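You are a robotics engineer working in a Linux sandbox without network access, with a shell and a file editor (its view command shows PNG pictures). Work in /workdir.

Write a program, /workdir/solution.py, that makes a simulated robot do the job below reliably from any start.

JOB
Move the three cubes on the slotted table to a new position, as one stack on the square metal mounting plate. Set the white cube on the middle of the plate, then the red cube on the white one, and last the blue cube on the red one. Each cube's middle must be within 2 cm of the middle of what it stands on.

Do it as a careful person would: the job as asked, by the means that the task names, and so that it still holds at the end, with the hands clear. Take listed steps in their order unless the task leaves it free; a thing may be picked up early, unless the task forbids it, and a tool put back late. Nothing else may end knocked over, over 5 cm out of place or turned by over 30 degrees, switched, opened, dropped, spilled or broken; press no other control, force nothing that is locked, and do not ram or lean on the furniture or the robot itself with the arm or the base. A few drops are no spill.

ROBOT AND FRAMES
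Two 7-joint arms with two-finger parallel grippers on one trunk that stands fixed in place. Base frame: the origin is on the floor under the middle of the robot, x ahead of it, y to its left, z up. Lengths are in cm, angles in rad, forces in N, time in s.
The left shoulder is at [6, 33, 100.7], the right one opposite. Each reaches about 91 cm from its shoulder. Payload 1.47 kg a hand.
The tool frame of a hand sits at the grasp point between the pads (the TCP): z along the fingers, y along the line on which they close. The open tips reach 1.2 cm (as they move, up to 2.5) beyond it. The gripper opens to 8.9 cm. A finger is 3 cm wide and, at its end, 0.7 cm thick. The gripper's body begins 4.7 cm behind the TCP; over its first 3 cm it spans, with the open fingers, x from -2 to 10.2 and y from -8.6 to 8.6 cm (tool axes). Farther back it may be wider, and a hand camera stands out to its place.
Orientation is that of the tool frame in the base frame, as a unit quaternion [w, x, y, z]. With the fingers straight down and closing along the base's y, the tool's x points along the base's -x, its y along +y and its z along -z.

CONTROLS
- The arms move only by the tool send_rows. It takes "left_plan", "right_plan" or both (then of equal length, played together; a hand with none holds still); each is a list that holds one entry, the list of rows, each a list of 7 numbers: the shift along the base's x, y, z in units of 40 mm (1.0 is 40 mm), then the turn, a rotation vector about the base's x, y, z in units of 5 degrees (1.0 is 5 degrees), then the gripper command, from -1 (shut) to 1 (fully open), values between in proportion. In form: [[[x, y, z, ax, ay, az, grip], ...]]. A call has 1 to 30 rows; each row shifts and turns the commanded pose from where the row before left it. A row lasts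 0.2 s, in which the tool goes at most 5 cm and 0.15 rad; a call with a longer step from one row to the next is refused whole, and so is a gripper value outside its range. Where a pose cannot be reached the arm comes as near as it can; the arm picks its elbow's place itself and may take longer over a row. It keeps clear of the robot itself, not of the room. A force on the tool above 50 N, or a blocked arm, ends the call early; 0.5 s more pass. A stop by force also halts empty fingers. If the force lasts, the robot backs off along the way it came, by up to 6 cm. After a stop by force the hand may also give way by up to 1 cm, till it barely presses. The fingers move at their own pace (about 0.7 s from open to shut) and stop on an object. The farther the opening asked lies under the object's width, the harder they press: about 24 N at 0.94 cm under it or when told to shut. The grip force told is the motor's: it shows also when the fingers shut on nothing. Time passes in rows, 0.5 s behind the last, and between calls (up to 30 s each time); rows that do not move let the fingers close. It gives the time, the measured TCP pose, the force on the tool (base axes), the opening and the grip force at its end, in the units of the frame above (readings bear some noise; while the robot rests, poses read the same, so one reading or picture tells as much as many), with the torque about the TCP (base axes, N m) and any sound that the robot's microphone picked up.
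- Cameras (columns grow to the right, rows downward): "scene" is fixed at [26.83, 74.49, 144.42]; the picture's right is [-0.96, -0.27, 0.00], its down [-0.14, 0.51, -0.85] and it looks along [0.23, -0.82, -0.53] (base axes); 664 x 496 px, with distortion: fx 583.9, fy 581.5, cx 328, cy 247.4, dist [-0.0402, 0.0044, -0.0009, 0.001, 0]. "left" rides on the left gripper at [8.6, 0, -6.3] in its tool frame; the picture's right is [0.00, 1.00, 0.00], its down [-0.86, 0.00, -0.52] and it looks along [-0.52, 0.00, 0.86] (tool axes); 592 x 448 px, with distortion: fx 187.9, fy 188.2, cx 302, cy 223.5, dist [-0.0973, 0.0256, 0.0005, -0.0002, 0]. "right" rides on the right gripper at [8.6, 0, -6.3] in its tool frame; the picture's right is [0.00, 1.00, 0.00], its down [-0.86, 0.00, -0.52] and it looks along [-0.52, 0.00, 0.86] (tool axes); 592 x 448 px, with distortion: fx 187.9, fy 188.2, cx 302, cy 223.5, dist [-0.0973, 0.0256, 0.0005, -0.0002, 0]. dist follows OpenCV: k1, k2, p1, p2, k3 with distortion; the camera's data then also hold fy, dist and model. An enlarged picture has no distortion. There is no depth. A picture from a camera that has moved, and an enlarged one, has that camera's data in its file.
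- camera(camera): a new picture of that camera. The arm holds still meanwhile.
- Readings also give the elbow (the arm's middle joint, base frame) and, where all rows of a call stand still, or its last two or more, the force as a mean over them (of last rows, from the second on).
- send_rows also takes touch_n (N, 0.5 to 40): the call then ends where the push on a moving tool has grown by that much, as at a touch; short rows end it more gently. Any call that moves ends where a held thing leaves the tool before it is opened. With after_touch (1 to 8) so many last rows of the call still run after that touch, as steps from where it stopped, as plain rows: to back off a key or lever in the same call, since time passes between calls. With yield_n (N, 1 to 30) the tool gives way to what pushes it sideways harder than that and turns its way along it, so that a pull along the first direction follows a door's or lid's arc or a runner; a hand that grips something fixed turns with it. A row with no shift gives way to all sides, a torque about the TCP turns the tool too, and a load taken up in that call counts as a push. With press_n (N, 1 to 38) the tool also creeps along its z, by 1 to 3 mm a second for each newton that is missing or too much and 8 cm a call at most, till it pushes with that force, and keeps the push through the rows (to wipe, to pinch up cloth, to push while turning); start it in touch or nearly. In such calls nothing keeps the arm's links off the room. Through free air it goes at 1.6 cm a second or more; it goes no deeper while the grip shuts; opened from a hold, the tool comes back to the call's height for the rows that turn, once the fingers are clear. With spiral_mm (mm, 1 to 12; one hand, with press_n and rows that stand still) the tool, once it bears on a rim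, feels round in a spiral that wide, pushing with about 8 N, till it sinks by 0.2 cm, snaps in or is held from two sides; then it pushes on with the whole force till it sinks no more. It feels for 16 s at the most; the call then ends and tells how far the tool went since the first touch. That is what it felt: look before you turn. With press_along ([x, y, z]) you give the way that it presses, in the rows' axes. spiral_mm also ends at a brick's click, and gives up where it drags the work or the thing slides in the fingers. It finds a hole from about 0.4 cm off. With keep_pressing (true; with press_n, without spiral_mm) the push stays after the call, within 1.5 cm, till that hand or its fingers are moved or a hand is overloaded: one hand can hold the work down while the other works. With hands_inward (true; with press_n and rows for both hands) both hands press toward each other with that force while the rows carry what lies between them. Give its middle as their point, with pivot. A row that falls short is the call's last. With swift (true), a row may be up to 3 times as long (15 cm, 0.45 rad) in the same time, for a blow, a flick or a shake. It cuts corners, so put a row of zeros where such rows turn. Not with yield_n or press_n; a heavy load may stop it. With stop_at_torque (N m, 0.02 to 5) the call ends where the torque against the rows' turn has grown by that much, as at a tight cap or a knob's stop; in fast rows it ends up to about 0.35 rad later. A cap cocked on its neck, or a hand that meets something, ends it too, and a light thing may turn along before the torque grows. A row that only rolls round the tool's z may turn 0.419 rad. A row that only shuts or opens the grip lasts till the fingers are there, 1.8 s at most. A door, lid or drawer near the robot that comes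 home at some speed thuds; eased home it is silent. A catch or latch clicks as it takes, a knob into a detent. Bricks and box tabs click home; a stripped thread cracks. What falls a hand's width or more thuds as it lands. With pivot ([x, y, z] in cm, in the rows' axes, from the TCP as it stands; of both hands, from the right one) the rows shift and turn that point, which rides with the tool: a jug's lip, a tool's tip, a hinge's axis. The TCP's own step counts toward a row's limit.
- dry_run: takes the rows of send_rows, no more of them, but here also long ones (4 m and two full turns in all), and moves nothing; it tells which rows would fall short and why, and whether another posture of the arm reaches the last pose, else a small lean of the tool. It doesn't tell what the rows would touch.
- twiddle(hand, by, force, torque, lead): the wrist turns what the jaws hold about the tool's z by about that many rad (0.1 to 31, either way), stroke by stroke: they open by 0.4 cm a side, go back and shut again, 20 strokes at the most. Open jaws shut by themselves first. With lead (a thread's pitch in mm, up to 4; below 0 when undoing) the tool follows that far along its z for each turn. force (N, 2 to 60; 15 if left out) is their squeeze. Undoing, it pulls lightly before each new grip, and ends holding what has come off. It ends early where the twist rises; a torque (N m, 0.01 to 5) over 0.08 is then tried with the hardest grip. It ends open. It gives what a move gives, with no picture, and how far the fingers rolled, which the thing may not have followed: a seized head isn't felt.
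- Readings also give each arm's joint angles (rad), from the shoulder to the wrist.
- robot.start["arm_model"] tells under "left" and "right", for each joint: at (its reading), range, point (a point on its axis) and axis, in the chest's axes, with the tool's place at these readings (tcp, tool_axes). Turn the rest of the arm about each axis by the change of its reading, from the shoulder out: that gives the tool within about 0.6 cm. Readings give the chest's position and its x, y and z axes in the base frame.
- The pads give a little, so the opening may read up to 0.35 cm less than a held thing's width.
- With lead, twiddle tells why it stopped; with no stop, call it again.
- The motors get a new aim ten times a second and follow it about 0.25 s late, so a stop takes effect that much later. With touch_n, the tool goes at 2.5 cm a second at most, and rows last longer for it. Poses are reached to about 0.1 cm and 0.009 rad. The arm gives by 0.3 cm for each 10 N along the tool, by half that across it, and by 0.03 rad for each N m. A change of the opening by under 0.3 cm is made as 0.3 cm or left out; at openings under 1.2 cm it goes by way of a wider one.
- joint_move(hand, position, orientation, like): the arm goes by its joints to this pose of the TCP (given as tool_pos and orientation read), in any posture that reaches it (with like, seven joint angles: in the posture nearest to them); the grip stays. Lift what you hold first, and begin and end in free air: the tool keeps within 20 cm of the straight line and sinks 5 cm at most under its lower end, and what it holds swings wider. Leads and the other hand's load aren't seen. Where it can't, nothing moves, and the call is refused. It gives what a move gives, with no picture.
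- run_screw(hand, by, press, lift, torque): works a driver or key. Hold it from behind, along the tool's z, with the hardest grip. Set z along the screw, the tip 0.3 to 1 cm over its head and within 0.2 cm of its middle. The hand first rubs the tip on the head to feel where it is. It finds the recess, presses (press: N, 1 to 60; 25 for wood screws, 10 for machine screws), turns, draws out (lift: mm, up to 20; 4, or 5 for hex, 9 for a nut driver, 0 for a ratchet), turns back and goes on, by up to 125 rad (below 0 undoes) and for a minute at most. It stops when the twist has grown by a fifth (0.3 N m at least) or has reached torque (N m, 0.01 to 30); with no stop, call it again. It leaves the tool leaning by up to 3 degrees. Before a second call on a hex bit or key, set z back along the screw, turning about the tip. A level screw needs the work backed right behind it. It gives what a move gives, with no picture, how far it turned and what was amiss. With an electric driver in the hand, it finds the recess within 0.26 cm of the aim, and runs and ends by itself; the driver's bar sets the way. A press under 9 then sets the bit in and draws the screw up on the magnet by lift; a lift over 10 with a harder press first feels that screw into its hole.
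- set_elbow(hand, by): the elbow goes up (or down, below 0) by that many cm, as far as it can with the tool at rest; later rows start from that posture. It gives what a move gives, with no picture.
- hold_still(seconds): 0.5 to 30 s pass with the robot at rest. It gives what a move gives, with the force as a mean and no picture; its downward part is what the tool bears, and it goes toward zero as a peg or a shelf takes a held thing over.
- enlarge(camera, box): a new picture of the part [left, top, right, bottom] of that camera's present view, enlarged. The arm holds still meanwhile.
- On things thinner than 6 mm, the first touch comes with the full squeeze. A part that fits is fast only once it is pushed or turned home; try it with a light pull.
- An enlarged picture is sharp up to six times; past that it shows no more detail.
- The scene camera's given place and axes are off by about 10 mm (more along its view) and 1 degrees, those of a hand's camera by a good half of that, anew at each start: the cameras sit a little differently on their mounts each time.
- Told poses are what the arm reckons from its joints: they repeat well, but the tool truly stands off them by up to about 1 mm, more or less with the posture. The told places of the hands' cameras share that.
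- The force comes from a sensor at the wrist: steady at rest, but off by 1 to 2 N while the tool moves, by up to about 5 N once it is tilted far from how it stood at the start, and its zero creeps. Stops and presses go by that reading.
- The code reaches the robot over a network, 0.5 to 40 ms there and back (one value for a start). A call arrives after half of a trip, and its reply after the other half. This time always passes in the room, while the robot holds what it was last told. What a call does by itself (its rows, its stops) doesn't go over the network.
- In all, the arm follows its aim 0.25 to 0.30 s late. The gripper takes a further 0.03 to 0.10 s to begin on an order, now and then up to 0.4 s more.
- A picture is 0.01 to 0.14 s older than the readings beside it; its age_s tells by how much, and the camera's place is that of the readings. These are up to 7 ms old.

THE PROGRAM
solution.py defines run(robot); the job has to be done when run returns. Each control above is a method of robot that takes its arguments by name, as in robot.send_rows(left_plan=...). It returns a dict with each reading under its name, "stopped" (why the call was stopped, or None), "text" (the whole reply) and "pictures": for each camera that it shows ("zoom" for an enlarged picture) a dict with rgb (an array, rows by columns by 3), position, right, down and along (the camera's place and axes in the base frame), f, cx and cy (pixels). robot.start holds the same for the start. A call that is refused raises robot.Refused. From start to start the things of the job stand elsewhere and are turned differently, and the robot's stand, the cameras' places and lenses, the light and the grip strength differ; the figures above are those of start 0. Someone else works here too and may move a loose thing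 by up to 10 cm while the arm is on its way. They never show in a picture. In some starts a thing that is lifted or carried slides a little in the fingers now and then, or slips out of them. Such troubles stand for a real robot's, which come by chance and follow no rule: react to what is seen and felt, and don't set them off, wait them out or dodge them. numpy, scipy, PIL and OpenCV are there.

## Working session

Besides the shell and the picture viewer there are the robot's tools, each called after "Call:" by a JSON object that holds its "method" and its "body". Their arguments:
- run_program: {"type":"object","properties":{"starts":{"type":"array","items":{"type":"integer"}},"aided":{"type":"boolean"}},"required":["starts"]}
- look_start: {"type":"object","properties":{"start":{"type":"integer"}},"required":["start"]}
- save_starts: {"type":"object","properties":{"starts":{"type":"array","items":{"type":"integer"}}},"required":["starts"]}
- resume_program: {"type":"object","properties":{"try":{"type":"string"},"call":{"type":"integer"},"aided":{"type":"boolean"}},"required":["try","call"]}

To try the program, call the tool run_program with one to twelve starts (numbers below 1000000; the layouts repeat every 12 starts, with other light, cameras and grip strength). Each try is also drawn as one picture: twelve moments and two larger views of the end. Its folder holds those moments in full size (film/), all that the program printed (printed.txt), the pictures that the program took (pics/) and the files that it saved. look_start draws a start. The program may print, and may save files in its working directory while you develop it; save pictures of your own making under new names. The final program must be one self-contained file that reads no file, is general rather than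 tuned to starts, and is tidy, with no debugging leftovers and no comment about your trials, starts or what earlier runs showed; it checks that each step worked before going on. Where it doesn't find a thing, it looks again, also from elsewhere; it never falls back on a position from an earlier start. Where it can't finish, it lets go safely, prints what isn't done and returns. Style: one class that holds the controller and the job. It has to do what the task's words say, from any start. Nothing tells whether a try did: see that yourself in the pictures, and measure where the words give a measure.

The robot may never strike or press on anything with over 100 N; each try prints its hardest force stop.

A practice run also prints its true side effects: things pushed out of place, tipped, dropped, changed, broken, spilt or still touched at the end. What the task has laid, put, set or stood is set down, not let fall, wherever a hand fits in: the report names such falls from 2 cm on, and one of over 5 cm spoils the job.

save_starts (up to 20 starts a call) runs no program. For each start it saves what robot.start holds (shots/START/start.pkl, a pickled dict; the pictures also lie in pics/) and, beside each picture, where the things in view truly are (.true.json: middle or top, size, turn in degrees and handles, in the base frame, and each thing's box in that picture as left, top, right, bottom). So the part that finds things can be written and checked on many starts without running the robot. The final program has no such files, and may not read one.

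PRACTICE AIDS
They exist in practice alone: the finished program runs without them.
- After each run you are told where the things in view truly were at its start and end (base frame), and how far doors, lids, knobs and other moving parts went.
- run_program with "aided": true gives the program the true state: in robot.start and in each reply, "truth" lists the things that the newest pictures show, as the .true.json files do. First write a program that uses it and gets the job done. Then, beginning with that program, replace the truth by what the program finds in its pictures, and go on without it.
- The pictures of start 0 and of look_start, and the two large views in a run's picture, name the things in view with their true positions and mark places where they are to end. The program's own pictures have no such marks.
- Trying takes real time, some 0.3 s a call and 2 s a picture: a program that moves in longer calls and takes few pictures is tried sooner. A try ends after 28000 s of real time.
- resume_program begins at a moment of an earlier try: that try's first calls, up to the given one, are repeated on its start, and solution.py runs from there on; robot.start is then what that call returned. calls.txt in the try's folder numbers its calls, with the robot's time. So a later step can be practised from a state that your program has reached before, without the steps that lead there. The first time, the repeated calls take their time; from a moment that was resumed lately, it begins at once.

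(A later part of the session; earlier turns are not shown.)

```bash
cd /workdir/dev; awk 'length>120{print FILENAME": "FNR": "length}' final.py; sed -n '/# -* seeing/,$p' final.py; grep -h " load " ../runs/00[78]_*/out.txt | sed 's/.*\] \[\(.*\)\] err.*/\1/' | awk '$3>1.3' | head -30
```

```text
final.py: 510: 121
final.py: 524: 121
final.py: 534: 121
final.py: 743: 126
final.py: 766: 123
    # ------------------------------------------------------------ seeing

    def view(self, camera, picture):
        """A picture without distortion, with its camera's calibrated pose."""
        rgb, f, cx, cy = (picture[key] for key in ("rgb", "f", "cx", "cy"))
        if picture.get("dist") is not None:
            lens, ideal = (np.array([[f, 0, cx], [0, fy, cy], [0, 0, 1]]) for fy in (picture["fy"], f))
            rgb = cv2.undistort(rgb, lens, np.array(picture["dist"], float), None, ideal)
        return {"rgb": rgb, "f": f, "centre": np.array([cx, cy]), "pose": camera_pose(picture) @ self.correction[camera]}

    def zoom(self, hand, point, radius):
        """An enlarged view of what lies round a point, or None where the point is out of sight."""
        lens = self.robot.start["pictures"][hand]
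        local = placed(np.linalg.inv(self.tool(hand) @ self.mount[hand]), point)
        if np.abs(local[:2]).max() > 1.4 * local[2]:
            return None
        slope = local[:2] / local[2]
        bent = slope * np.polyval([lens["dist"][1], lens["dist"][0], 1], slope @ slope)
        middle, half = lens["f"] * bent + [lens["cx"], lens["cy"]], lens["f"] * radius / local[2]
        box = np.clip([middle - half, middle + half], 0, lens["rgb"].shape[1::-1])
        if np.min(box[1] - box[0]) < 20:
            return None
        view = self.view(hand, self.robot.enlarge(camera=hand, box=box.astype(int).ravel().tolist())["pictures"]["zoom"])
        return {**view, "gaps": edge_gaps(view["rgb"]), "likeness": likeness(view["rgb"], view["f"] / local[2])}

    def first_views(self):
        """The views at the start, then new ones with the hands elsewhere at their present height."""
        yield [self.view(camera, picture) for camera, picture in self.robot.start["pictures"].items()]
        for (ahead, out), hand in itertools.product(((36, 8), (44, 0), (44, -15)), HANDS):
            x, y, _ = self.shoulder[hand]
            height = self.robot.start[hand + "_tool_pos"][2]
            self.move(hand, frame([x + ahead, y + out * np.sign(y), height], tool_turn(0, 20)))
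            yield [self.view(camera, self.robot.camera(camera=camera)["pictures"][camera]) for camera in (hand, "scene")]

    def sight_plate(self, hand, away, twist, lean):
        """Look at the plate from one side. Gives its rough pose and the sighting of its holes, or None."""
        middle = self.plate[:3, 3]
        view = self.aim_camera(hand, middle, away, twist, lean) and self.zoom(hand, middle, away / 2)
        plate = find_plate([view], middle[:2], 14, middle[2] + np.arange(-4.5, 5, 1.5), 0.1) if view else None
        if plate is None:
            return None
        plate = aligned(plate, self.plate)
        holes, pixels = find_holes(view, plate)
        return (plate, (view, holes, pixels)) if len(holes) >= 4 else None

    def locate_plate(self):
        """Find the plate from afar, and make sure of it in a view from straight above."""
        for views in self.first_views():
            self.plate = find_plate(views, np.array([60, 0]), 55, np.arange(70, 100, 2.5), 0.2)
            if self.plate is None:
                continue
            away = max(30, self.tool(self.near_hand)[2, 3] + 8 - self.plate[2, 3])
            for twist in (0, 60):
                seen = self.sight_plate(self.near_hand, away, twist, 30)
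                if seen:
                    self.plate, _ = fit_plate([seen[1]], seen[0], doubt=10)
                    return
        self.plate = None
        raise RuntimeError("the mounting plate was not found")

    def calibrate(self, hand, stances, needed, doubt):
        """Measure the plate and this hand's camera mount together, from several sides."""
        sightings = []
        for stance in stances:
            seen = self.sight_plate(hand, *stance)
            if seen:
                sightings.append(seen[1])
            if len(sightings) == needed:
                break
        if sightings:
            self.plate, self.correction[hand] = fit_plate(sightings, self.plate, doubt)

    def ground(self, points):
        """Heights of the middle of a cube that stands on the table or the plate at these points."""
        on_plate = np.abs(placed(np.linalg.inv(self.plate), points)[..., :2]).max(axis=-1) < PLATE_HALF[0]
        return np.where(on_plate, self.plate[2, 3], self.table) + SIZE / 2

    def mask(self, view, name, height):
        others = [cube for other, cube in self.cubes.items() if other != name and other not in self.doubted]
        return unhidden(view, others, height)

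    def fit(self, view, name, guess, spread, **effort):
        """Score and pose of a resting cube near a guess. One with nothing known under it counts for less."""
        score, pose = refine(view, name, guess, spread, self.mask(view, name, guess[2, 3]), **effort)
        tops = [self.table, self.plate[2, 3]]
        tops += [cube[2, 3] + SIZE / 2 for other, cube in self.cubes.items()
                 if other != name and distance(cube, pose, 2) < SIZE]
        gap = np.abs(placed(pose, CORNERS)[:, 2].min() - np.array(tops)).min()
        return score * (1 if gap < 0.8 else 0.72), aligned(pose, np.eye(4))

    def search(self, view, name, point, half, count):
        """The best upright fits of a cube round a point, on the ground or on a pile, as scores and poses."""
        ticks = np.linspace(-half, half, int(2.2 * half) + 1)
        grid = point + np.array(list(itertools.product(ticks, ticks, [0])))
        grid[:, 2] = self.ground(grid)
        scores, poses = [], []
        for level in SIZE * np.arange(len(ORDER)):
            points = grid + level * UP
            points = points[sample(view["likeness"][name], project(view, points)[:, None])[:, 0] > 0.3]
            mask = self.mask(view, name, self.plate[2, 3] + level + SIZE / 2 - 1)
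            for yaw in range(0, 90, 15) if len(points) else ():
                poses.append(np.tile(frame(turn=about("z", yaw)), (len(points), 1, 1)))
                poses[-1][:, :3, 3] = points
                scores.append(match(view, name, poses[-1], 0.4, mask))
        if not poses:
            return []
        scores, poses, fits = np.concatenate(scores), np.concatenate(poses), []
        while len(fits) < count and scores.max() > LIKELY:
            seed = poses[scores.argmax()]
            scores[np.linalg.norm(poses[:, :3, 3] - seed[:3, 3], axis=1) < 1.7] = 0
            fits.append(self.fit(view, name, seed, [0.5, 0.5, 0.1, 0, 0, 6]))
        return sorted(fits, key=lambda fit: -fit[0])

    def measure(self, hand, name, guess):
        """Fit a cube near a guess in a close view, upright or else tilted; tell whether it is there."""
        view = self.zoom(hand, guess[:3, 3], 8)
        if not view:
            return False
        fits = self.search(view, name, guess[:3, 3], 4, 4) + [self.fit(view, name, guess, [0.3, 0.3, 0.2, 0, 0, 3])]
        score, pose = max(fits, key=lambda fit: fit[0])
        if score < 0.8:
            tilted = self.fit(view, name, pose, [0.8, 0.8, 0.6, 12, 12, 8], rounds=20, count=400)
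            if tilted[0] - 0.1 > score:
                score, pose = tilted[0] - 0.1, tilted[1]
        trusted = name in self.cubes and not (name in self.doubted and name in self.unplaced())
        if score < (CONFIRMED if trusted and distance(pose, self.cubes[name]) < 1 else DISCOVERED[name]):
            return False
        self.cubes[name] = pose
        self.doubted.discard(name)
        return True

    def scan(self, hand, names, point, radius):
        """Look for these cubes round a point, the highest first; gives the names of those seen."""
        seen, overview = [], None
        for name in sorted(names, key=lambda name: -self.cubes.get(name, self.plate)[2, 3]):
            known = self.cubes.get(name)
            found = known is not None and distance(known, frame(point), 2) < radius and self.measure(hand, name, known)
            if not found:
                overview = overview or self.zoom(hand, point, radius)
                fits = self.search(overview, name, point, radius + 5, 10)[:3] if overview else []
                found = any(score > LIKELY and self.measure(hand, name, pose) for score, pose in fits)
            if found:
                seen.append(name)
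        return seen

    def neighbours(self, name, pose):
        """The other cubes on the table that are near enough to a pose to have been pushed into the way."""
        return [other for other, cube in self.cubes.items()
                if other != name and cube[2, 3] < self.table + SIZE / 2 + 1 and distance(cube, pose, 2) < 20]

    def survey(self):
        """See every cube anew, from one place after another, beginning where they were last known."""
        self.doubted, self.surveyed = set(ORDER), False
        for twist in itertools.islice(self.survey_twists, 2):
            if not self.doubted:
                break
            stations = [(self.near_hand, self.plate[:3, 3] + 1.5 * SIZE * UP, 26, side - twist / 2, -10)
                        for side in (-90, 90)]
            stations += [(HANDS[y < 10], np.array([x, y, self.table]), 34, twist, 25)
                         for x, y in itertools.product((34, 54, 74), (-16, 5, 26, 47, 68))]
            while stations and self.doubted:
                hints = [self.cubes.get(name, frame([54, -8, 0])) for name in self.doubted]
                gaps = [min(distance(hint, frame(station[1]), 2) for hint in hints) for station in stations]
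                hand, point, *stance = stations.pop(np.argmin(gaps))
                if self.aim_camera(hand, point, *stance):
                    self.scan(hand, list(self.doubted), point, 22)
        self.cubes = {name: cube for name, cube in self.cubes.items() if name not in self.doubted}
        self.surveyed = True

    def check_load(self):
        """Make sure that the cube is still held, and see how it sits in the fingers now."""
        hand, name, load = self.held
        if abs(self.width(hand) - SIZE) > 0.6:
            raise RuntimeError(f"the {name} cube has slipped from the fingers")
        tool = self.tool(hand)
        view = self.zoom(hand, placed(tool, load[:3, 3]), 6)
        mask = unhidden(view, [], 0)
        score, cube = max((refine(view, name, raised(tool @ load, -sag), [0.5, 0.15, 0.5, 1, 5, 1], mask,
                                  rounds=12, count=250, axes=tool[:3, :3]) for sag in (0, 1.2)), key=lambda fit: fit[0])
        if score > CONFIRMED:
            self.held = hand, name, np.linalg.inv(tool) @ cube
        self.cubes[name] = tool @ self.held[2]
        return score > CONFIRMED

    # ------------------------------------------------------------ planning

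    def place_of(self, name):
        """Where this cube belongs: on the plate's middle, or on the cube before it."""
        level = ORDER.index(name)
        return raised(self.cubes[ORDER[level - 1]], SIZE) if level else raised(self.plate, SIZE / 2)

    def unplaced(self):
        """The cubes from the first one on that is not known to stand in its place."""
        for level, name in enumerate(ORDER):
            if name not in self.cubes or distance(self.cubes[name], self.place_of(name)) > TOLERANCE:
                return ORDER[level:]
        return ()

    def next_transfer(self):
        """The cube to move next, and whether it goes onto the stack or just out of the way."""
        name, *later = self.unplaced()
        later = [other for other in later if other in self.cubes]
        place = self.place_of(name)
        in_the_way = [other for other in later if distance(self.cubes[other], place, 2) < 8]
        if not self.grasps(name, place):
            in_the_way += [other for other in later if distance(self.cubes[other], self.cubes[name], 2) < 10]
        wanted = self.cubes[(in_the_way + [name])[0]]
        pile = [other for other in [name] + later if distance(self.cubes[other], wanted, 2) < 4.5]
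        top = max(pile, key=lambda other: self.cubes[other][2, 3])
        return top, top == name and not in_the_way

    def free_spots(self, name):
        """Poses on the table that both hands reach, clear of the plate and the other cubes, best first."""
        spots = []
        for x, y in itertools.product((38, 44, 50, 56), (-14, -8, -2, 4, 10)):
            point = np.array([x, y, self.table + SIZE / 2])
            spot = frame(point, about("z", self.bearing(self.near_hand, point)))
            room = min([14] + [distance(cube, spot, 2) for other, cube in self.cubes.items() if other != name])
            if room > 9 and np.abs(placed(np.linalg.inv(self.plate), point)[:2]).max() > PLATE_HALF[0] + 6:
                spots.append((np.hypot(x - 48, y) - 3 * room, spot))
        return [spot for _, spot in sorted(spots, key=lambda entry: entry[0])]

    def set_downs(self, hand, name, load, places):
        """Tool poses that set a cube held like this down on one of the places, best first."""
        for place in places:
            poses = [place @ frame(turn=about("z", 90 * k)) @ np.linalg.inv(load) for k in range(4)]
            for pose in sorted(poses, key=lambda pose: abs(self.twist(hand, pose))):
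                if (self.in_reach(hand, pose, self.above(pose), self.lookout(pose))
                        and self.finger_room(hand, pose, name)[1] > 0.2):
                    yield pose

    def grasps(self, name, place):
        """Ways to take a cube, best first: hand, tool pose and whether it gets to the place at one go."""
        cube, options = self.cubes[name], []
        for hand, quarter, lean in itertools.product(HANDS, range(4), (0, 10, 20, 30, 40, 50, -15, -25)):
            grasp = cube @ frame(GRIP_RISE * UP, tool_turn(90 * quarter, lean))
            if not self.in_reach(hand, grasp, raised(grasp, HOVER)):
                continue
            opening, gap = self.finger_room(hand, grasp, name)
            if gap < 0.2:
                continue
            direct = place is not None and any(True for _ in self.set_downs(hand, name, np.linalg.inv(grasp) @ cube, [place]))
            cost = (abs(lean) + 2 * max(0, abs(lean) - 30) + 0.1 * abs(self.twist(hand, grasp))
                    + 3 * max(0, self.stretch(hand, raised(grasp, HOVER)) - 60)
                    + 10 * (opening < OPEN) + 60 * max(0, 1 - gap) + 60 * (not direct))
            options.append((cost, hand, grasp, direct))
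        return [option[1:] for option in sorted(options, key=lambda option: option[0])]

    def carry_route(self, hand, start, name, load, places, lead_in=()):
        """Stops that take a held cube to the lookout before one of the places, and the set-down pose."""
        for pose in itertools.islice(self.set_downs(hand, name, load, places), 6):
            stops = self.route(hand, start, self.lookout(pose), name, load)
            if stops and self.feasible(hand, [*lead_in, *stops, self.above(pose), pose]):
                return stops, pose
        return None

    # ------------------------------------------------------------ the job

    def approach(self, name, place):
        """Hover over a cube with the best grasp whose whole way is free. Gives that grasp."""
        for hand, grasp, direct in self.grasps(name, place)[:12]:
            self.make_room_for(hand)
            stops = self.route(hand, self.tool(hand), raised(grasp, HOVER))
            load, places = np.linalg.inv(grasp) @ self.cubes[name], [place] if direct else self.free_spots(name)
            if stops and self.carry_route(hand, self.above(grasp), name, load, places, [*stops, grasp, self.above(grasp)]):
                self.move(hand, *stops)
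                return hand, grasp
        raise RuntimeError(f"there is no way to take the {name} cube")

    def pick_up(self, name, place):
        """Take a cube in a way that suits the place, following it if it has been moved."""
        for _ in range(4):
            expected = self.cubes[name]
            hand, grasp = self.approach(name, place)
            if name not in self.scan(hand, [name] + self.neighbours(name, expected), expected[:3, 3], 15):
                raise RuntimeError(f"the {name} cube is not where it was")
            cube = aligned(self.cubes[name], expected)
            grasp = cube @ np.linalg.inv(expected) @ grasp
            opening, gap = self.finger_room(hand, grasp, name)
            if distance(cube, expected) < 1 and turn_between(cube, expected) < 6 and gap > 0.1:
                break
        else:
            raise RuntimeError(f"the {name} cube does not stay in one place")

        self.set_opening(hand, opening)
        self.move(hand, raised(grasp, HOVER - 1))
        if self.lower(hand, grasp, 0.5):
            raise RuntimeError(f"the hand met something on its way down to the {name} cube")
        if not self.measure(hand, name, cube) or distance(self.cubes[name], cube) > 0.9:
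            raise RuntimeError(f"the {name} cube is not between the fingers")
        self.set_opening(hand, 0)
        if abs(self.width(hand) - SIZE) > 0.5:
            raise RuntimeError(f"the fingers did not close on the {name} cube")
        load = np.linalg.inv(self.tool(hand)) @ self.cubes[name]
        load[1, 3] = 0
        self.held = hand, name, load
        self.move(hand, self.above(grasp))

    def check_place(self, name, pose, on_stack):
        """From the lookout, see that the place is free and sound. Gives the pose that the cube is to take."""
        hand, _, load = self.held
        place = pose @ load
        below = ORDER[:ORDER.index(name)] if on_stack else ()
        self.scan(hand, self.neighbours(name, place), place[:3, 3], 15)
        if below:
            if not self.measure(hand, below[-1], self.cubes[below[-1]]) or below[-1] in self.unplaced():
                raise RuntimeError(f"the {below[-1]} cube is no longer in its place")
            place = aligned(self.place_of(name), place)
        if self.clearance(hand, raised(place @ np.linalg.inv(load), 1.5), NARROW, name, load) < 0.6:
            raise RuntimeError(f"the place for the {name} cube is not free")
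        return place

    def put_down(self, on_stack):
        """Carry the held cube to the stack if asked and in reach, else to a free spot; set it down by touch."""
        self.check_load()
        hand, name, load = self.held
        way = on_stack and self.carry_route(hand, self.tool(hand), name, load, [self.place_of(name)])
        on_stack = bool(way)
        way = way or self.carry_route(hand, self.tool(hand), name, load, self.free_spots(name))
        if not way:
            raise RuntimeError(f"there is no way to set the {name} cube down")
        self.move(hand, *way[0])
        self.cubes[name] = self.tool(hand) @ load
        place = self.check_place(name, way[1], on_stack)
        self.move(hand, self.above(place @ np.linalg.inv(load)))
        for _ in range(4):
            self.check_load()
            pose = place @ np.linalg.inv(self.held[2])
            touched = self.lower(hand, raised(pose, 1.5), 0.5) or self.lower(hand, raised(pose, -1), 0.2)
            seen = self.check_load()
            height = self.cubes[name][2, 3] - place[2, 3]
            if touched and distance(self.cubes[name], place, 2) < 0.6 and abs(height) < (0.6 if seen else 1.5):
                break
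            self.move(hand, raised(self.tool(hand), 2.5))
        else:
            raise RuntimeError(f"the {name} cube does not come to rest in its place")
        self.release()
        if not self.measure(hand, name, self.cubes[name]):
            raise RuntimeError(f"the {name} cube is not seen where it was set down")

    def release(self):
        """Open the fingers round the cube that now stands, and go up from it."""
        hand, name, load = self.held
        self.cubes[name] = self.tool(hand) @ load
        self.set_opening(hand, self.finger_room(hand, self.tool(hand), name)[0])
        self.held = None
        self.withdraw(hand)

    def let_go(self):
        """Give a cube up: set it down right below the hand, or note where it must have fallen."""
        hand, name, load = self.held
        middle = placed(self.tool(hand), load[:3, 3])
        rest = frame([*middle[:2], self.ground(middle)])
        if self.width(hand) > 1:
            self.lower(hand, raised(self.tool(hand), rest[2, 3] - middle[2] - 1), 0.3)
            self.release()
        else:
            self.cubes[name], self.held = rest, None

    def clear_hands(self):
        """Leave both hands empty and above the cubes, whatever a failed step has left behind."""
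        if self.held:
            self.state = self.robot.hold_still(seconds=1)
            self.attempt(self.put_down, False)
        if self.held:
            self.let_go()
        for hand in HANDS:
            self.withdraw(hand)

    def prepare(self):
        """Find the plate and calibrate both hand cameras on it."""
        self.locate_plate()
        near, far = sorted(HANDS, key=lambda hand: hand != self.near_hand)
        self.calibrate(near, [(22, -75, 0), (22, 0, 35), (22, 75, 0), (25, -40, 20), (25, 40, 20)], 3, doubt=10)
        self.calibrate(far, [(28, 0, 50), (30, -60, 30), (30, 60, 30), (32, -30, 40)], 2, doubt=0.05)

    def build(self):
        """See where everything is, then move cubes till the stack stands or the next one is missing."""
        self.clear_hands()
        self.survey()
        for _ in range(8):
            left = self.unplaced()
            if not left or left[0] not in self.cubes:
                return
            self.surveyed = False
            name, on_stack = self.next_transfer()
            self.pick_up(name, self.place_of(name) if on_stack else None)
            self.put_down(on_stack)

    def attempt(self, step, *arguments):
        """Run a step and tell whether it ran through; where it fails, say why."""
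        try:
            step(*arguments)
            return True
        except (RuntimeError, self.robot.Refused) as reason:
            print(f"Setback: {reason}")
            return False

    def run(self):
        """Build in rounds, till a survey finds nothing left to move; then take the hands away and report."""
        if not any(self.attempt(self.prepare) for _ in range(2)):
            print("Not done: the plate could not be measured, so no cube was moved.")
            return
        for _ in range(ROUNDS):
            if self.attempt(self.build) and self.surveyed:
                break
        self.attempt(self.clear_hands)
        for hand in HANDS:
            self.attempt(self.park, hand)
        if self.unplaced():
            print("Not done: these cubes are not in their places:", ", ".join(self.unplaced()))
        elif not self.surveyed:
            print("Not done: the cubes are stacked, but the last check of the stack is missing.")
        else:
            offsets = (f"{name} {distance(self.cubes[name], self.place_of(name), 2):.1f} cm" for name in ORDER)
            print("The stack stands. Off the middle of what they stand on:", ", ".join(offsets))


def run(robot):
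    CubeStacker(robot).run()
-0.06  0.04  3.05
-0.09  0.06  3.03
-0.65  0.05  1.52
-0.7   0.01  1.68
0.01 0.02 2.09
-0.01  0.05  2.11
0.02 0.04 1.36
0.03 0.02 1.32
-0.06  0.06  2.02
-0.03  0.05  2.03
-0.    0.13  1.35
-0.14  0.16  1.31
-0.15  0.12  1.31
-0.26 -0.08  1.54
-0.2  -0.05  2.06
-0.2  -0.04  2.05
 0.02 -0.09  1.52
 0.03 -0.07  1.59
```

```bash
cd /workdir; ls dev; wc -l dev/final.py; sed -n 1,470p dev/final.py
```

```text
a.py
aided_v1.py
b.py
common.py
cub.py
faults.py
final.py
fix.pkl
mk.sh
mont.py
s1.txt
show.py
t_col.py
t_cub.py
t_meas.py
t_one.py
t_plate.py
t_scale.py
t_sur.py
vis.py
wrap.py
921 dev/final.py
"""Stack the white, the red and the blue cube on the middle of the mounting plate.

The plate is found by its holes, which also serve to calibrate the hand cameras.
A cube is found by fitting its edges and its colour to enlarged pictures.
Lengths are in cm and angles in degrees; a pose is a 4 x 4 matrix in the base frame.
"""
import itertools

import cv2
import numpy as np
from scipy.optimize import least_squares
from scipy.spatial.transform import Rotation

ORDER = ("white", "red", "blue")
HANDS = ("left", "right")
UP = np.array([0.0, 0.0, 1.0])

# The plate: half its size, the radii of its bore and small holes, and their places (bore first).
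PLATE_HALF = np.array([10.0, 10.0, 0.75])
BORE, HOLE = 1.2, 0.4
HOLES = 4.66 * np.array([[0, 0, 0], [-1, -1, 0], [-1, 1, 0], [1, -1, 0], [1, 1, 0]])

# A cube: its corners, its edges as pairs of corners, each edge's faces and axis, points on its faces.
SIZE = 5.0
CORNERS = (SIZE / 2 - 0.03) * np.array(list(itertools.product((-1, 1), repeat=3)))
NORMALS = np.r_[np.eye(3), -np.eye(3)]
EDGES = np.array([(a, b) for a, b in itertools.combinations(range(8), 2) if a ^ b in (1, 2, 4)])
EDGE_FACES = CORNERS[EDGES].mean(axis=1) @ NORMALS.T > 1
EDGE_AXES = CORNERS[EDGES[:, 0]] != CORNERS[EDGES[:, 1]]
FACE_POINTS = np.array([SIZE / 2 * n + a * np.roll(n, 1) + b * np.roll(n, 2)
                        for n in NORMALS for a, b in itertools.product((-1.5, 0, 1.5), repeat=2)])
ALONG = np.float32([-0.3, -0.2, *np.linspace(0.08, 0.92, 8), 1.2, 1.3])  # samples on an edge and past its ends
SYMMETRIES = Rotation.create_group("O").as_matrix()

# Scores that a fit needs to earn a closer look, to confirm an expected pose, and to show a cube in a new place.
# The white cube needs most, since it has the colour of the table.
LIKELY, CONFIRMED = 0.3, 0.52
DISCOVERED = {"white": 0.72, "red": 0.62, "blue": 0.62}

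DIRECTIONS = 16            # classes of edge direction in a picture
OPEN, NARROW = 8.9, 7.0    # finger openings round a cube
GRIP_RISE = 0.7            # the TCP grips this far above a cube's middle
HOVER = 9.0                # height above a grasp from which the cube is measured
TRAVEL = 10.5              # least height of a travelling TCP above the table
TOLERANCE = 1.2            # a cube farther than this from its place is set again
ROUNDS = 10                # surveys of the table before the job is given up


# ---------------------------------------------------------------- geometry

def frame(position=(0, 0, 0), turn=np.eye(3)):
    pose = np.eye(4)
    pose[:3, :3], pose[:3, 3] = turn, position
    return pose


def about(axis, degrees):
    return Rotation.from_euler(axis, degrees, degrees=True).as_matrix()


def nudge(step):
    """The pose of a shift and a rotation vector, six numbers in all."""
    return frame(step[:3], Rotation.from_rotvec(step[3:], degrees=True).as_matrix())


def shifted(pose, shift):
    return frame(pose[:3, 3] + shift, pose[:3, :3])


def raised(pose, height):
    return shifted(pose, height * UP)


def placed(pose, points):
    return np.asarray(points) @ pose[:3, :3].T + pose[:3, 3]


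def wrapped(angle, period=360.0):
    return (angle + period / 2) % period - period / 2


def distance(a, b, axes=3):
    """How far two poses lie apart; with axes=2, as seen from above."""
    return np.linalg.norm(a[:axes, 3] - b[:axes, 3])


def turn_between(a, b):
    return np.degrees(Rotation.from_matrix(a[:3, :3].T @ b[:3, :3]).magnitude())


def aligned(cube, like):
    """The same cube, with its axes named so that they lie nearest to those of another pose."""
    turns = cube[:3, :3] @ SYMMETRIES
    return frame(cube[:3, 3], turns[(turns * like[:3, :3]).sum(axis=(1, 2)).argmax()])


def tool_turn(heading, lean):
    """Fingers down and leaning toward the heading, on which side the camera is."""
    return about("z", heading) @ about("y", -lean) @ about("x", 180)


# ---------------------------------------------------------------- pictures

def camera_pose(picture):
    axes = np.c_[picture["right"], picture["down"], picture["along"]]
    return frame(picture["position"], Rotation.from_matrix(axes).as_matrix())


def project(view, points):
    local = (points - view["pose"][:3, 3]) @ view["pose"][:3, :3]
    return view["f"] * local[..., :2] / np.maximum(local[..., 2:], 0.5) + view["centre"]


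def sample(image, pixels, outside=0):
    flat = pixels.reshape(len(pixels), -1, 2).astype(np.float32)
    return cv2.remap(image, flat, None, cv2.INTER_LINEAR, borderValue=outside).reshape(pixels.shape[:-1])


def top_down(view, plane, half, step):
    """A square of a plane in grey, as seen from straight above, and its pixels' coordinates."""
    ticks = np.arange(-half, half + step / 2, step)
    x, y = np.meshgrid(ticks, ticks)
    pixels = project(view, placed(plane, np.dstack([x, y, 0 * x])))
    return sample(view["rgb"].mean(axis=2, dtype=np.float32), pixels), ticks


def dark_spots(grey, radius):
    """How much darker each pixel is than all of a ring round it."""
    smooth = cv2.GaussianBlur(grey, (0, 0), radius / 3)
    reach = round(1.5 * radius + 1.5)
    ring = cv2.circle(np.zeros((2 * reach + 1,) * 2, np.uint8), (reach, reach), reach, 1)
    return 1 - (smooth + 3) / (cv2.erode(smooth, ring) + 3)


def find_plate(views, centre, half, heights, step):
    """The pose of the plate's top where its hole pattern shows best, or None."""
    yaws = np.arange(-45, 45, 2.5)
    pattern = np.einsum("kij,hj->khi", about("z", yaws[:, None]), HOLES[1:])[..., 1::-1] / step
    best, plate = 0.22, None
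    for view, height in itertools.product(views, heights):
        grey, ticks = top_down(view, frame([*centre, height]), half, step)
        bore = dark_spots(grey, BORE / step)
        holes = cv2.dilate(dark_spots(grey, HOLE / step), np.ones((3, 3)))
        peaks = np.argwhere((bore > 0.2) & (bore == cv2.dilate(bore, np.ones((9, 9)))))
        if not len(peaks):
            continue
        at = np.clip(np.rint(peaks[:, None, None] + pattern).astype(int), 0, len(ticks) - 1)
        scores = np.sqrt(np.clip(holes[at[..., 0], at[..., 1]], 0, 0.6)).mean(axis=2)
        scores *= np.sqrt(np.minimum(bore[tuple(peaks.T)], 0.6))[:, None]
        peak, yaw = np.unravel_index(scores.argmax(), scores.shape)
        if scores[peak, yaw] > best:
            best = scores[peak, yaw]
            plate = frame([*(centre + ticks[peaks[peak, ::-1]]), height], about("z", yaws[yaw]))
    return plate


def find_holes(view, plate, step=0.04):
    """The holes that show near their expected places, and the pixels of their middles."""
    holes, pixels = [], []
    for hole in HOLES:
        radius, plane = HOLE if hole.any() else BORE, plate @ frame(hole)
        grey, ticks = top_down(view, plane, 2 * radius + 1, step)
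        response = dark_spots(grey, radius / step)
        row, column = np.unravel_index(response.argmax(), grey.shape)
        if response[row, column] < 0.15:
            continue
        smooth = cv2.GaussianBlur(grey, (0, 0), 1.0)
        x, y = np.meshgrid(ticks, ticks)
        far = np.hypot(x - ticks[column], y - ticks[row]) / radius
        rim = (far > 1.5) & (far < 1.9)
        basis = np.dstack([x, y, np.ones_like(x)])
        ground = basis @ np.linalg.lstsq(basis[rim], smooth[rim], rcond=None)[0]
        depth = 1 - smooth / np.maximum(ground, 1)
        weight = np.clip((depth / depth[far < 1].max() - 0.15) / 0.25, 0, 1) * (far < 1.5)
        holes.append(hole)
        pixels.append(project(view, placed(plane, [np.average(c, weights=weight) for c in (x, y, 0 * x)])))
    return np.array(holes), np.array(pixels)


def fit_plate(sightings, plate, doubt):
    """The plate's pose and the error of the camera's mount that explain the sighted holes best."""
    def unpack(values):
        return plate @ nudge([*values[:3], 0, 0, values[3]]), nudge(values[4:10])

    def misfit(values):
        pose, correction = unpack(values)
        errors = [values[:4] / doubt, values[4:10] / [0.35, 0.35, 0.65, 0.35, 0.35, 0.35], values[10:] / 0.07]
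        for (view, holes, pixels), arm_error in zip(sightings, values[10:].reshape(-1, 3)):
            seen = project({**view, "pose": view["pose"] @ correction}, placed(pose, holes) + arm_error)
            errors.append((seen - pixels).ravel() / 0.5)
        return np.concatenate(errors)

    return unpack(least_squares(misfit, np.zeros(10 + 3 * len(sightings)), loss="soft_l1").x)


def edge_gaps(rgb):
    """Each pixel's distance to the nearest straight edge: one map a direction, one below the other."""
    tone = cv2.GaussianBlur(np.log(rgb.astype(np.float32) + 15), (0, 0), 1.3)
    gx, gy = (cv2.Sobel(tone, cv2.CV_32F, *order, scale=1 / 8) for order in ((1, 0), (0, 1)))
    xx, xy, yy = (cv2.GaussianBlur(p.mean(axis=2), (0, 0), 0.7) for p in (gx * gx, gx * gy, gy * gy))
    angle, strength = np.arctan2(2 * xy, xx - yy) / 2, np.sqrt(np.hypot(2 * xy, xx - yy))
    strength = np.minimum(20 * strength / (np.percentile(strength, 35) + 1e-4), 2e4)
    lines = cv2.Canny(np.int16(strength * np.cos(angle)), np.int16(strength * np.sin(angle)), 45, 75, L2gradient=True)
    maps = []
    for direction in np.arange(DIRECTIONS) * np.pi / DIRECTIONS:
        pieces = lines * (np.abs(wrapped(angle - direction, np.pi)) < 0.25)
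        _, labels, stats, _ = cv2.connectedComponentsWithStats(pieces)
        straight = (stats[:, cv2.CC_STAT_AREA] >= 8)[labels] & (labels > 0)
        maps.append(cv2.distanceTransform(np.uint8(~straight), cv2.DIST_L2, 5))
    return np.vstack(maps)


def likeness(rgb, pixels_per_cm):
    """How well each pixel suits each cube, from 0 to 1. White is what is neither coloured nor a slot."""
    r, g, b = cv2.split(cv2.GaussianBlur(rgb.astype(np.float32), (0, 0), 1.5) + 4)
    red = np.clip((r / np.maximum(g, b) - 1.35) / 0.3, 0, 1)
    blue = np.clip((b / r - 1.35) / 0.4, 0, 1) * np.clip((b / g - 1.1) / 0.2, 0, 1)
    grey = (r + g + b) / 3
    filled = cv2.morphologyEx(grey, cv2.MORPH_CLOSE, np.ones((int(1.6 * pixels_per_cm) | 1,) * 2))
    slot = np.clip((0.8 - grey / filled) / 0.2, 0, 1)
    white = (1 - red) * (1 - blue) * (1 - slot) * np.clip((grey - 20) / 20, 0, 1)
    return {"white": white, "red": red, "blue": blue}


def unhidden(view, others, height):
    """Mask of the pixels where none of the other cubes hides a cube that lies at this height."""
    mask = np.pad(np.ones(np.subtract(view["rgb"].shape[:2], 4), np.float32), 2)
    for cube in others:
        if cube[2, 3] > height + SIZE / 2:
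            cv2.fillConvexPoly(mask, cv2.convexHull(np.int32(project(view, placed(cube, 0.96 * CORNERS)))), 0)
    return mask


def match(view, name, poses, slack, mask):
    """Scores from 0 to 1 for poses of a cube, whose edges may miss those in the view by the slack.

    A good fit has its colour on its faces, and edges along all three axes that end at its corners.
    """
    turns, centres = poses[:, :3, :3], poses[:, :3, 3]
    eye = np.einsum("nji,nj->ni", turns, view["pose"][:3, 3] - centres)
    away = np.linalg.norm(eye, axis=1, keepdims=True)
    facing = np.maximum(eye @ NORMALS.T - SIZE / 2, 0) / away
    corners, faces = (project(view, points @ turns.transpose(0, 2, 1) + centres[:, None]).astype(np.float32)
                      for points in (CORNERS, FACE_POINTS))

    first = corners[:, EDGES[:, 0]]
    span = corners[:, EDGES[:, 1]] - first
    pixels = first[:, :, None] + ALONG[:, None] * span[:, :, None]
    length = np.linalg.norm(span, axis=2) * np.minimum(facing @ EDGE_FACES.T / 0.1, 1)
    weight = length[..., None] * sample(mask, pixels)
    direction = np.rint(np.arctan2(span[..., 0], -span[..., 1]) * DIRECTIONS / np.pi) % DIRECTIONS
    pixels[..., 1] += (direction * len(mask))[..., None]
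    reach = np.maximum(slack * view["f"] / away, 1.2)[..., None]
    hits = weight / (1 + (sample(view["gaps"], pixels, 99) / reach) ** 2)

    inside = (ALONG > 0) & (ALONG < 1)
    seen, found = (values[..., inside].mean(axis=2) @ EDGE_AXES + 1e-6 for values in (weight, hits))
    edges = np.exp(np.average(np.log(found / seen + 0.01), axis=1, weights=seen))
    shown = seen.sum(axis=1) / (length.sum(axis=1) + 1e-3)
    level = (1 - turns[:, 2] ** 8) @ EDGE_AXES.T
    running_on = (level * hits[..., ~inside].mean(axis=2)).sum(axis=1) / ((level * length).sum(axis=1) + 1e-3)

    area = np.repeat(facing, 9, axis=1) * sample(mask, faces) + 1e-9
    colour = np.average(sample(view["likeness"][name], faces), axis=1, weights=area)
    return edges * colour * (1 - 0.6 * running_on) * np.minimum(shown / 0.35, 1) * (0.8 + 0.2 * shown)


def refine(view, name, pose, spread, mask, rounds=8, count=120, axes=np.eye(3)):
    """Score and pose of the best fit near a pose; spread gives the doubt along and about the axes."""
    def stepped(steps):
        poses = np.tile(pose, (len(steps), 1, 1))
        poses[:, :3, :3] = Rotation.from_rotvec(steps[:, 3:] @ axes.T, degrees=True).as_matrix() @ pose[:3, :3]
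        poses[:, :3, 3] += steps[:, :3] @ axes.T
        return poses

    random = np.random.default_rng(0)
    mean, cover = np.zeros(6), np.diag(np.square(spread))
    for slack in np.geomspace(max(spread[:3]) / 2, 0.06, rounds):
        steps = random.multivariate_normal(mean, cover, count, check_valid="ignore")
        best = steps[np.argsort(match(view, name, stepped(steps), slack, mask))[-count // 10:]]
        mean, cover = best.mean(axis=0), 0.7 * np.cov(best.T) + 0.3 * cover
    result = stepped(mean[None])
    return match(view, name, result, 0.12, mask)[0], result[0]


# ---------------------------------------------------------------- the controller

class CubeStacker:
    """Finds the plate and the cubes and builds the stack. A step that fails raises RuntimeError."""

    def __init__(self, robot):
        self.robot = robot
        self.state = robot.start
        self.opening = {hand: OPEN for hand in HANDS}
        self.correction = {camera: np.eye(4) for camera in robot.start["pictures"]}
        self.shoulder, self.roll_sign, self.mount = {}, {}, {}
        for hand in HANDS:
            arm = robot.start["arm_model"][hand]
            self.shoulder[hand] = np.add(robot.start["chest position"], arm["point"][0])
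            self.roll_sign[hand] = -np.sign(np.dot(arm["axis"][6], arm["tool_axes"][2]))
            self.mount[hand] = np.linalg.inv(self.tool(hand)) @ camera_pose(robot.start["pictures"][hand])
        self.plate = None      # pose of the middle of the plate's top
        self.cubes = {}        # the last known pose of each cube
        self.doubted = set()   # cubes that have to be seen again before their pose counts
        self.surveyed = False  # whether no cube has been handled since the last full survey
        self.survey_twists = itertools.cycle((0, 60, 15, -45, 30))
        self.held = None       # hand, name and pose in the tool frame of the cube being carried

    @property
    def table(self):
        return self.plate[2, 3] - 2 * PLATE_HALF[2]

    @property
    def near_hand(self):
        """The hand on the plate's side."""
        return min(HANDS, key=lambda hand: distance(frame(self.shoulder[hand]), self.plate))

    # ------------------------------------------------------------ the arm's geometry

    def tool(self, hand):
        w, x, y, z = self.state[hand + "_orientation"]
        return frame(self.state[hand + "_tool_pos"], Rotation.from_quat([x, y, z, w]).as_matrix())

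    def width(self, hand):
        return self.state[hand + "_gripper_width"]

    def bearing(self, hand, point):
        x, y = point[:2] - self.shoulder[hand][:2]
        return np.degrees(np.arctan2(y, x))

    def twist(self, hand, pose):
        """How far the hand's camera is turned from pointing away from the shoulder."""
        return wrapped(np.degrees(np.arctan2(pose[0, 1], -pose[1, 1])) - self.bearing(hand, pose[:3, 3]))

    def wrist(self, hand, pose):
        axis = pose[:3, 2]
        hub = pose[:3, 3] - 24.7 * axis
        inward = self.shoulder[hand] - hub
        inward -= axis * (inward @ axis)
        return hub + 7.6 * inward / np.linalg.norm(inward)

    def stretch(self, hand, pose):
        return np.linalg.norm(self.wrist(hand, pose) - self.shoulder[hand])

    def in_reach(self, hand, *poses):
        return all(24 < self.stretch(hand, pose) < 63 and abs(self.twist(hand, pose)) < 130 for pose in poses)

    def outline(self, hand, pose, opening, load):
        """Middles and radii of balls that cover the fingers, hand, camera, forearm and load."""
        side = opening / 2
        tip = 2.1 - 0.9 * (opening - SIZE) / (OPEN - SIZE)
        balls = [(x, sign * (side + r), z, r) for sign in (-1, 1) for x in (-1.1, 0, 1.1)
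                 for z, r in ((tip - 0.4, 0.4), (0, 0.5), (-1.5, 0.7))]
        balls += [(0, sign * y, z, r) for sign in (-1, 1)
                  for y, z, r in ((side + 1.2, -3, 1.5), (side + 2.6, -6, 1.7), (3, -7.2, 2.5), (2, -11, 3.6))]
        balls += [(0, 0, -7.2, 2.5), (-4.2, 0, -11, 2.2), (8.6, 0, -6.9, 2.3), (5.5, 0, -9.5, 1.5),
                  (0, 0, -16, 4.5), (0, 0, -21, 4.5)]
        if load is not None:
            balls += [(*point, 0.5) for point in placed(load, list(itertools.product((-2, 0, 2), repeat=3)))]
        balls = np.array(balls)
        wrist = self.wrist(hand, pose)
        forearm = wrist + np.outer([0, 0.1, 0.2], self.shoulder[hand] - wrist)
        return np.r_[placed(pose, balls[:, :3]), forearm], np.r_[balls[:, 3], [6.0] * 3]

    def clearance(self, hand, pose, opening, name=None, load=None):
        """The least gap to the table, the plate and all cubes but the named one."""
        centres, radii = self.outline(hand, pose, opening, load)
        boxes = [(cube, SIZE / 2) for other, cube in self.cubes.items() if other != name]
        boxes.append((raised(self.plate, -PLATE_HALF[2]), PLATE_HALF))
        gaps = [centres[:, 2] - self.table]
        for box, half in boxes:
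            beyond = np.abs(placed(np.linalg.inv(box), centres)) - half
            gaps.append(np.linalg.norm(np.maximum(beyond, 0), axis=1) + np.minimum(beyond.max(axis=1), 0))
        return (np.min(gaps, axis=0) - radii).min()

    def finger_room(self, hand, pose, name):
        """The opening with which the fingers fit round a cube in this pose, and the gap that is left."""
        for opening in (OPEN, NARROW):
            gap = self.clearance(hand, raised(pose, 0.6), opening, name)
            if gap > 0.9:
                break
        return opening, gap

    def above(self, pose):
        """The pose from which a carried cube is lowered to this one, or to which it is lifted."""
        return raised(pose, max(5.5, self.table + TRAVEL - pose[2, 3]))

    def lookout(self, pose):
        """A pose from which the camera sees past the carried cube to where this pose sets it down."""
        back = np.cross(pose[:3, 1], UP)
        return shifted(self.above(pose), 7 * back / np.linalg.norm(back))

    # ------------------------------------------------------------ motion

    def between(self, hand, start, goal, step=4.0, turn=0.12):
        """Poses along a line, turning the way that keeps the last joint within its range."""
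        twists = [self.twist(hand, start), self.twist(hand, goal)]
        if abs(twists[0]) > 130:
            roll = self.roll_sign[hand] * np.degrees(self.state[hand + "_joint angles"][6])
            twists[0] = roll + wrapped(twists[0] - roll)
        first, last = (twist + self.bearing(hand, pose[:3, 3]) for twist, pose in zip(twists, (start, goal)))
        rest = about("z", -first) @ start[:3, :3]
        swing = Rotation.from_matrix(about("z", -last) @ goal[:3, :3] @ rest.T).as_rotvec()
        shift = goal[:3, 3] - start[:3, 3]
        angle = np.hypot(np.radians(last - first), np.linalg.norm(swing))
        count = int(max(np.linalg.norm(shift) / step, angle / turn)) + 1
        return [frame(start[:3, 3] + s * shift,
                      about("z", first + s * (last - first)) @ Rotation.from_rotvec(s * swing).as_matrix() @ rest)
                for s in np.arange(1, count + 1) / count]

    def path(self, hand, start, stops, **pace):
        poses = [start]
        for stop in stops:
            poses += self.between(hand, poses[-1], stop, **pace)
        return poses

    def rows(self, hand, poses):
        grip = 2 * self.opening[hand] / OPEN - 1
        return [[*((b[:3, 3] - a[:3, 3]) / 4).tolist(),
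                 *(Rotation.from_matrix(b[:3, :3] @ a[:3, :3].T).as_rotvec(degrees=True) / 5).tolist(), grip]
                for a, b in zip(poses, poses[1:])]

    def route(self, hand, start, goal, name=None, load=None):
        """Stops on the lowest way to the goal that is in reach and clear of everything, or None."""
        opening = OPEN if load is None else SIZE
        for level, pull in itertools.product(self.table + np.arange(TRAVEL, 31, 2.5), (0, 0.15, 0.3)):
            first, last = (raised(pose, max(0.0, level - pose[2, 3])) for pose in (start, goal))
            line = self.between(hand, first, last)
            middle = line[(len(line) - 1) // 2]
            detour = [shifted(middle, (self.shoulder[hand] - middle[:3, 3]) * [pull, pull, 0])] if pull else []
            if all(22 < self.stretch(hand, pose) < 63.8 and self.clearance(hand, pose, opening, name, load) > 2
                   for pose in self.path(hand, first, detour + [last])[1:]):
                lift = [first] if distance(first, start) > 0.3 else []
                return lift + detour + [last] + ([goal] if level > goal[2, 3] else [])
        return None

    def feasible(self, hand, stops):
        rows = self.rows(hand, self.path(hand, self.tool(hand), stops, step=25, turn=0.8))
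        try:
            return "short" not in self.robot.dry_run(**{hand + "_plan": [rows[:30]]})["text"]
        except self.robot.Refused:
            return False

    def send(self, hand, rows, **options):
        """Play rows; tell whether they all ran."""
        for first in range(0, len(rows), 30):
            self.state = self.robot.send_rows(**{hand + "_plan": [rows[first:first + 30]]}, **options)
            if self.state["stopped"]:
                return False
        return True

    def move(self, hand, *stops):
        for stop in stops:
            if not self.send(hand, self.rows(hand, self.path(hand, self.tool(hand), [stop]))):
                raise RuntimeError(self.state["stopped"])
            if distance(self.tool(hand), stop) > 1 or turn_between(self.tool(hand), stop) > 5:
                raise RuntimeError(f"the {hand} hand fell short of its aim")

    def lower(self, hand, goal, step):
        """Go slowly toward the goal; tell whether a touch ended the way."""
        return not self.send(hand, self.rows(hand, self.path(hand, self.tool(hand), [goal], step=step)), touch_n=3.5)

    def set_opening(self, hand, opening):
        if opening != self.opening[hand]:
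            self.opening[hand] = opening
            self.send(hand, self.rows(hand, [np.eye(4)] * 2))

    def withdraw(self, hand):
        """Take an empty hand straight up out of the cubes, and open it."""
        self.set_opening(hand, max(self.opening[hand], NARROW))
```

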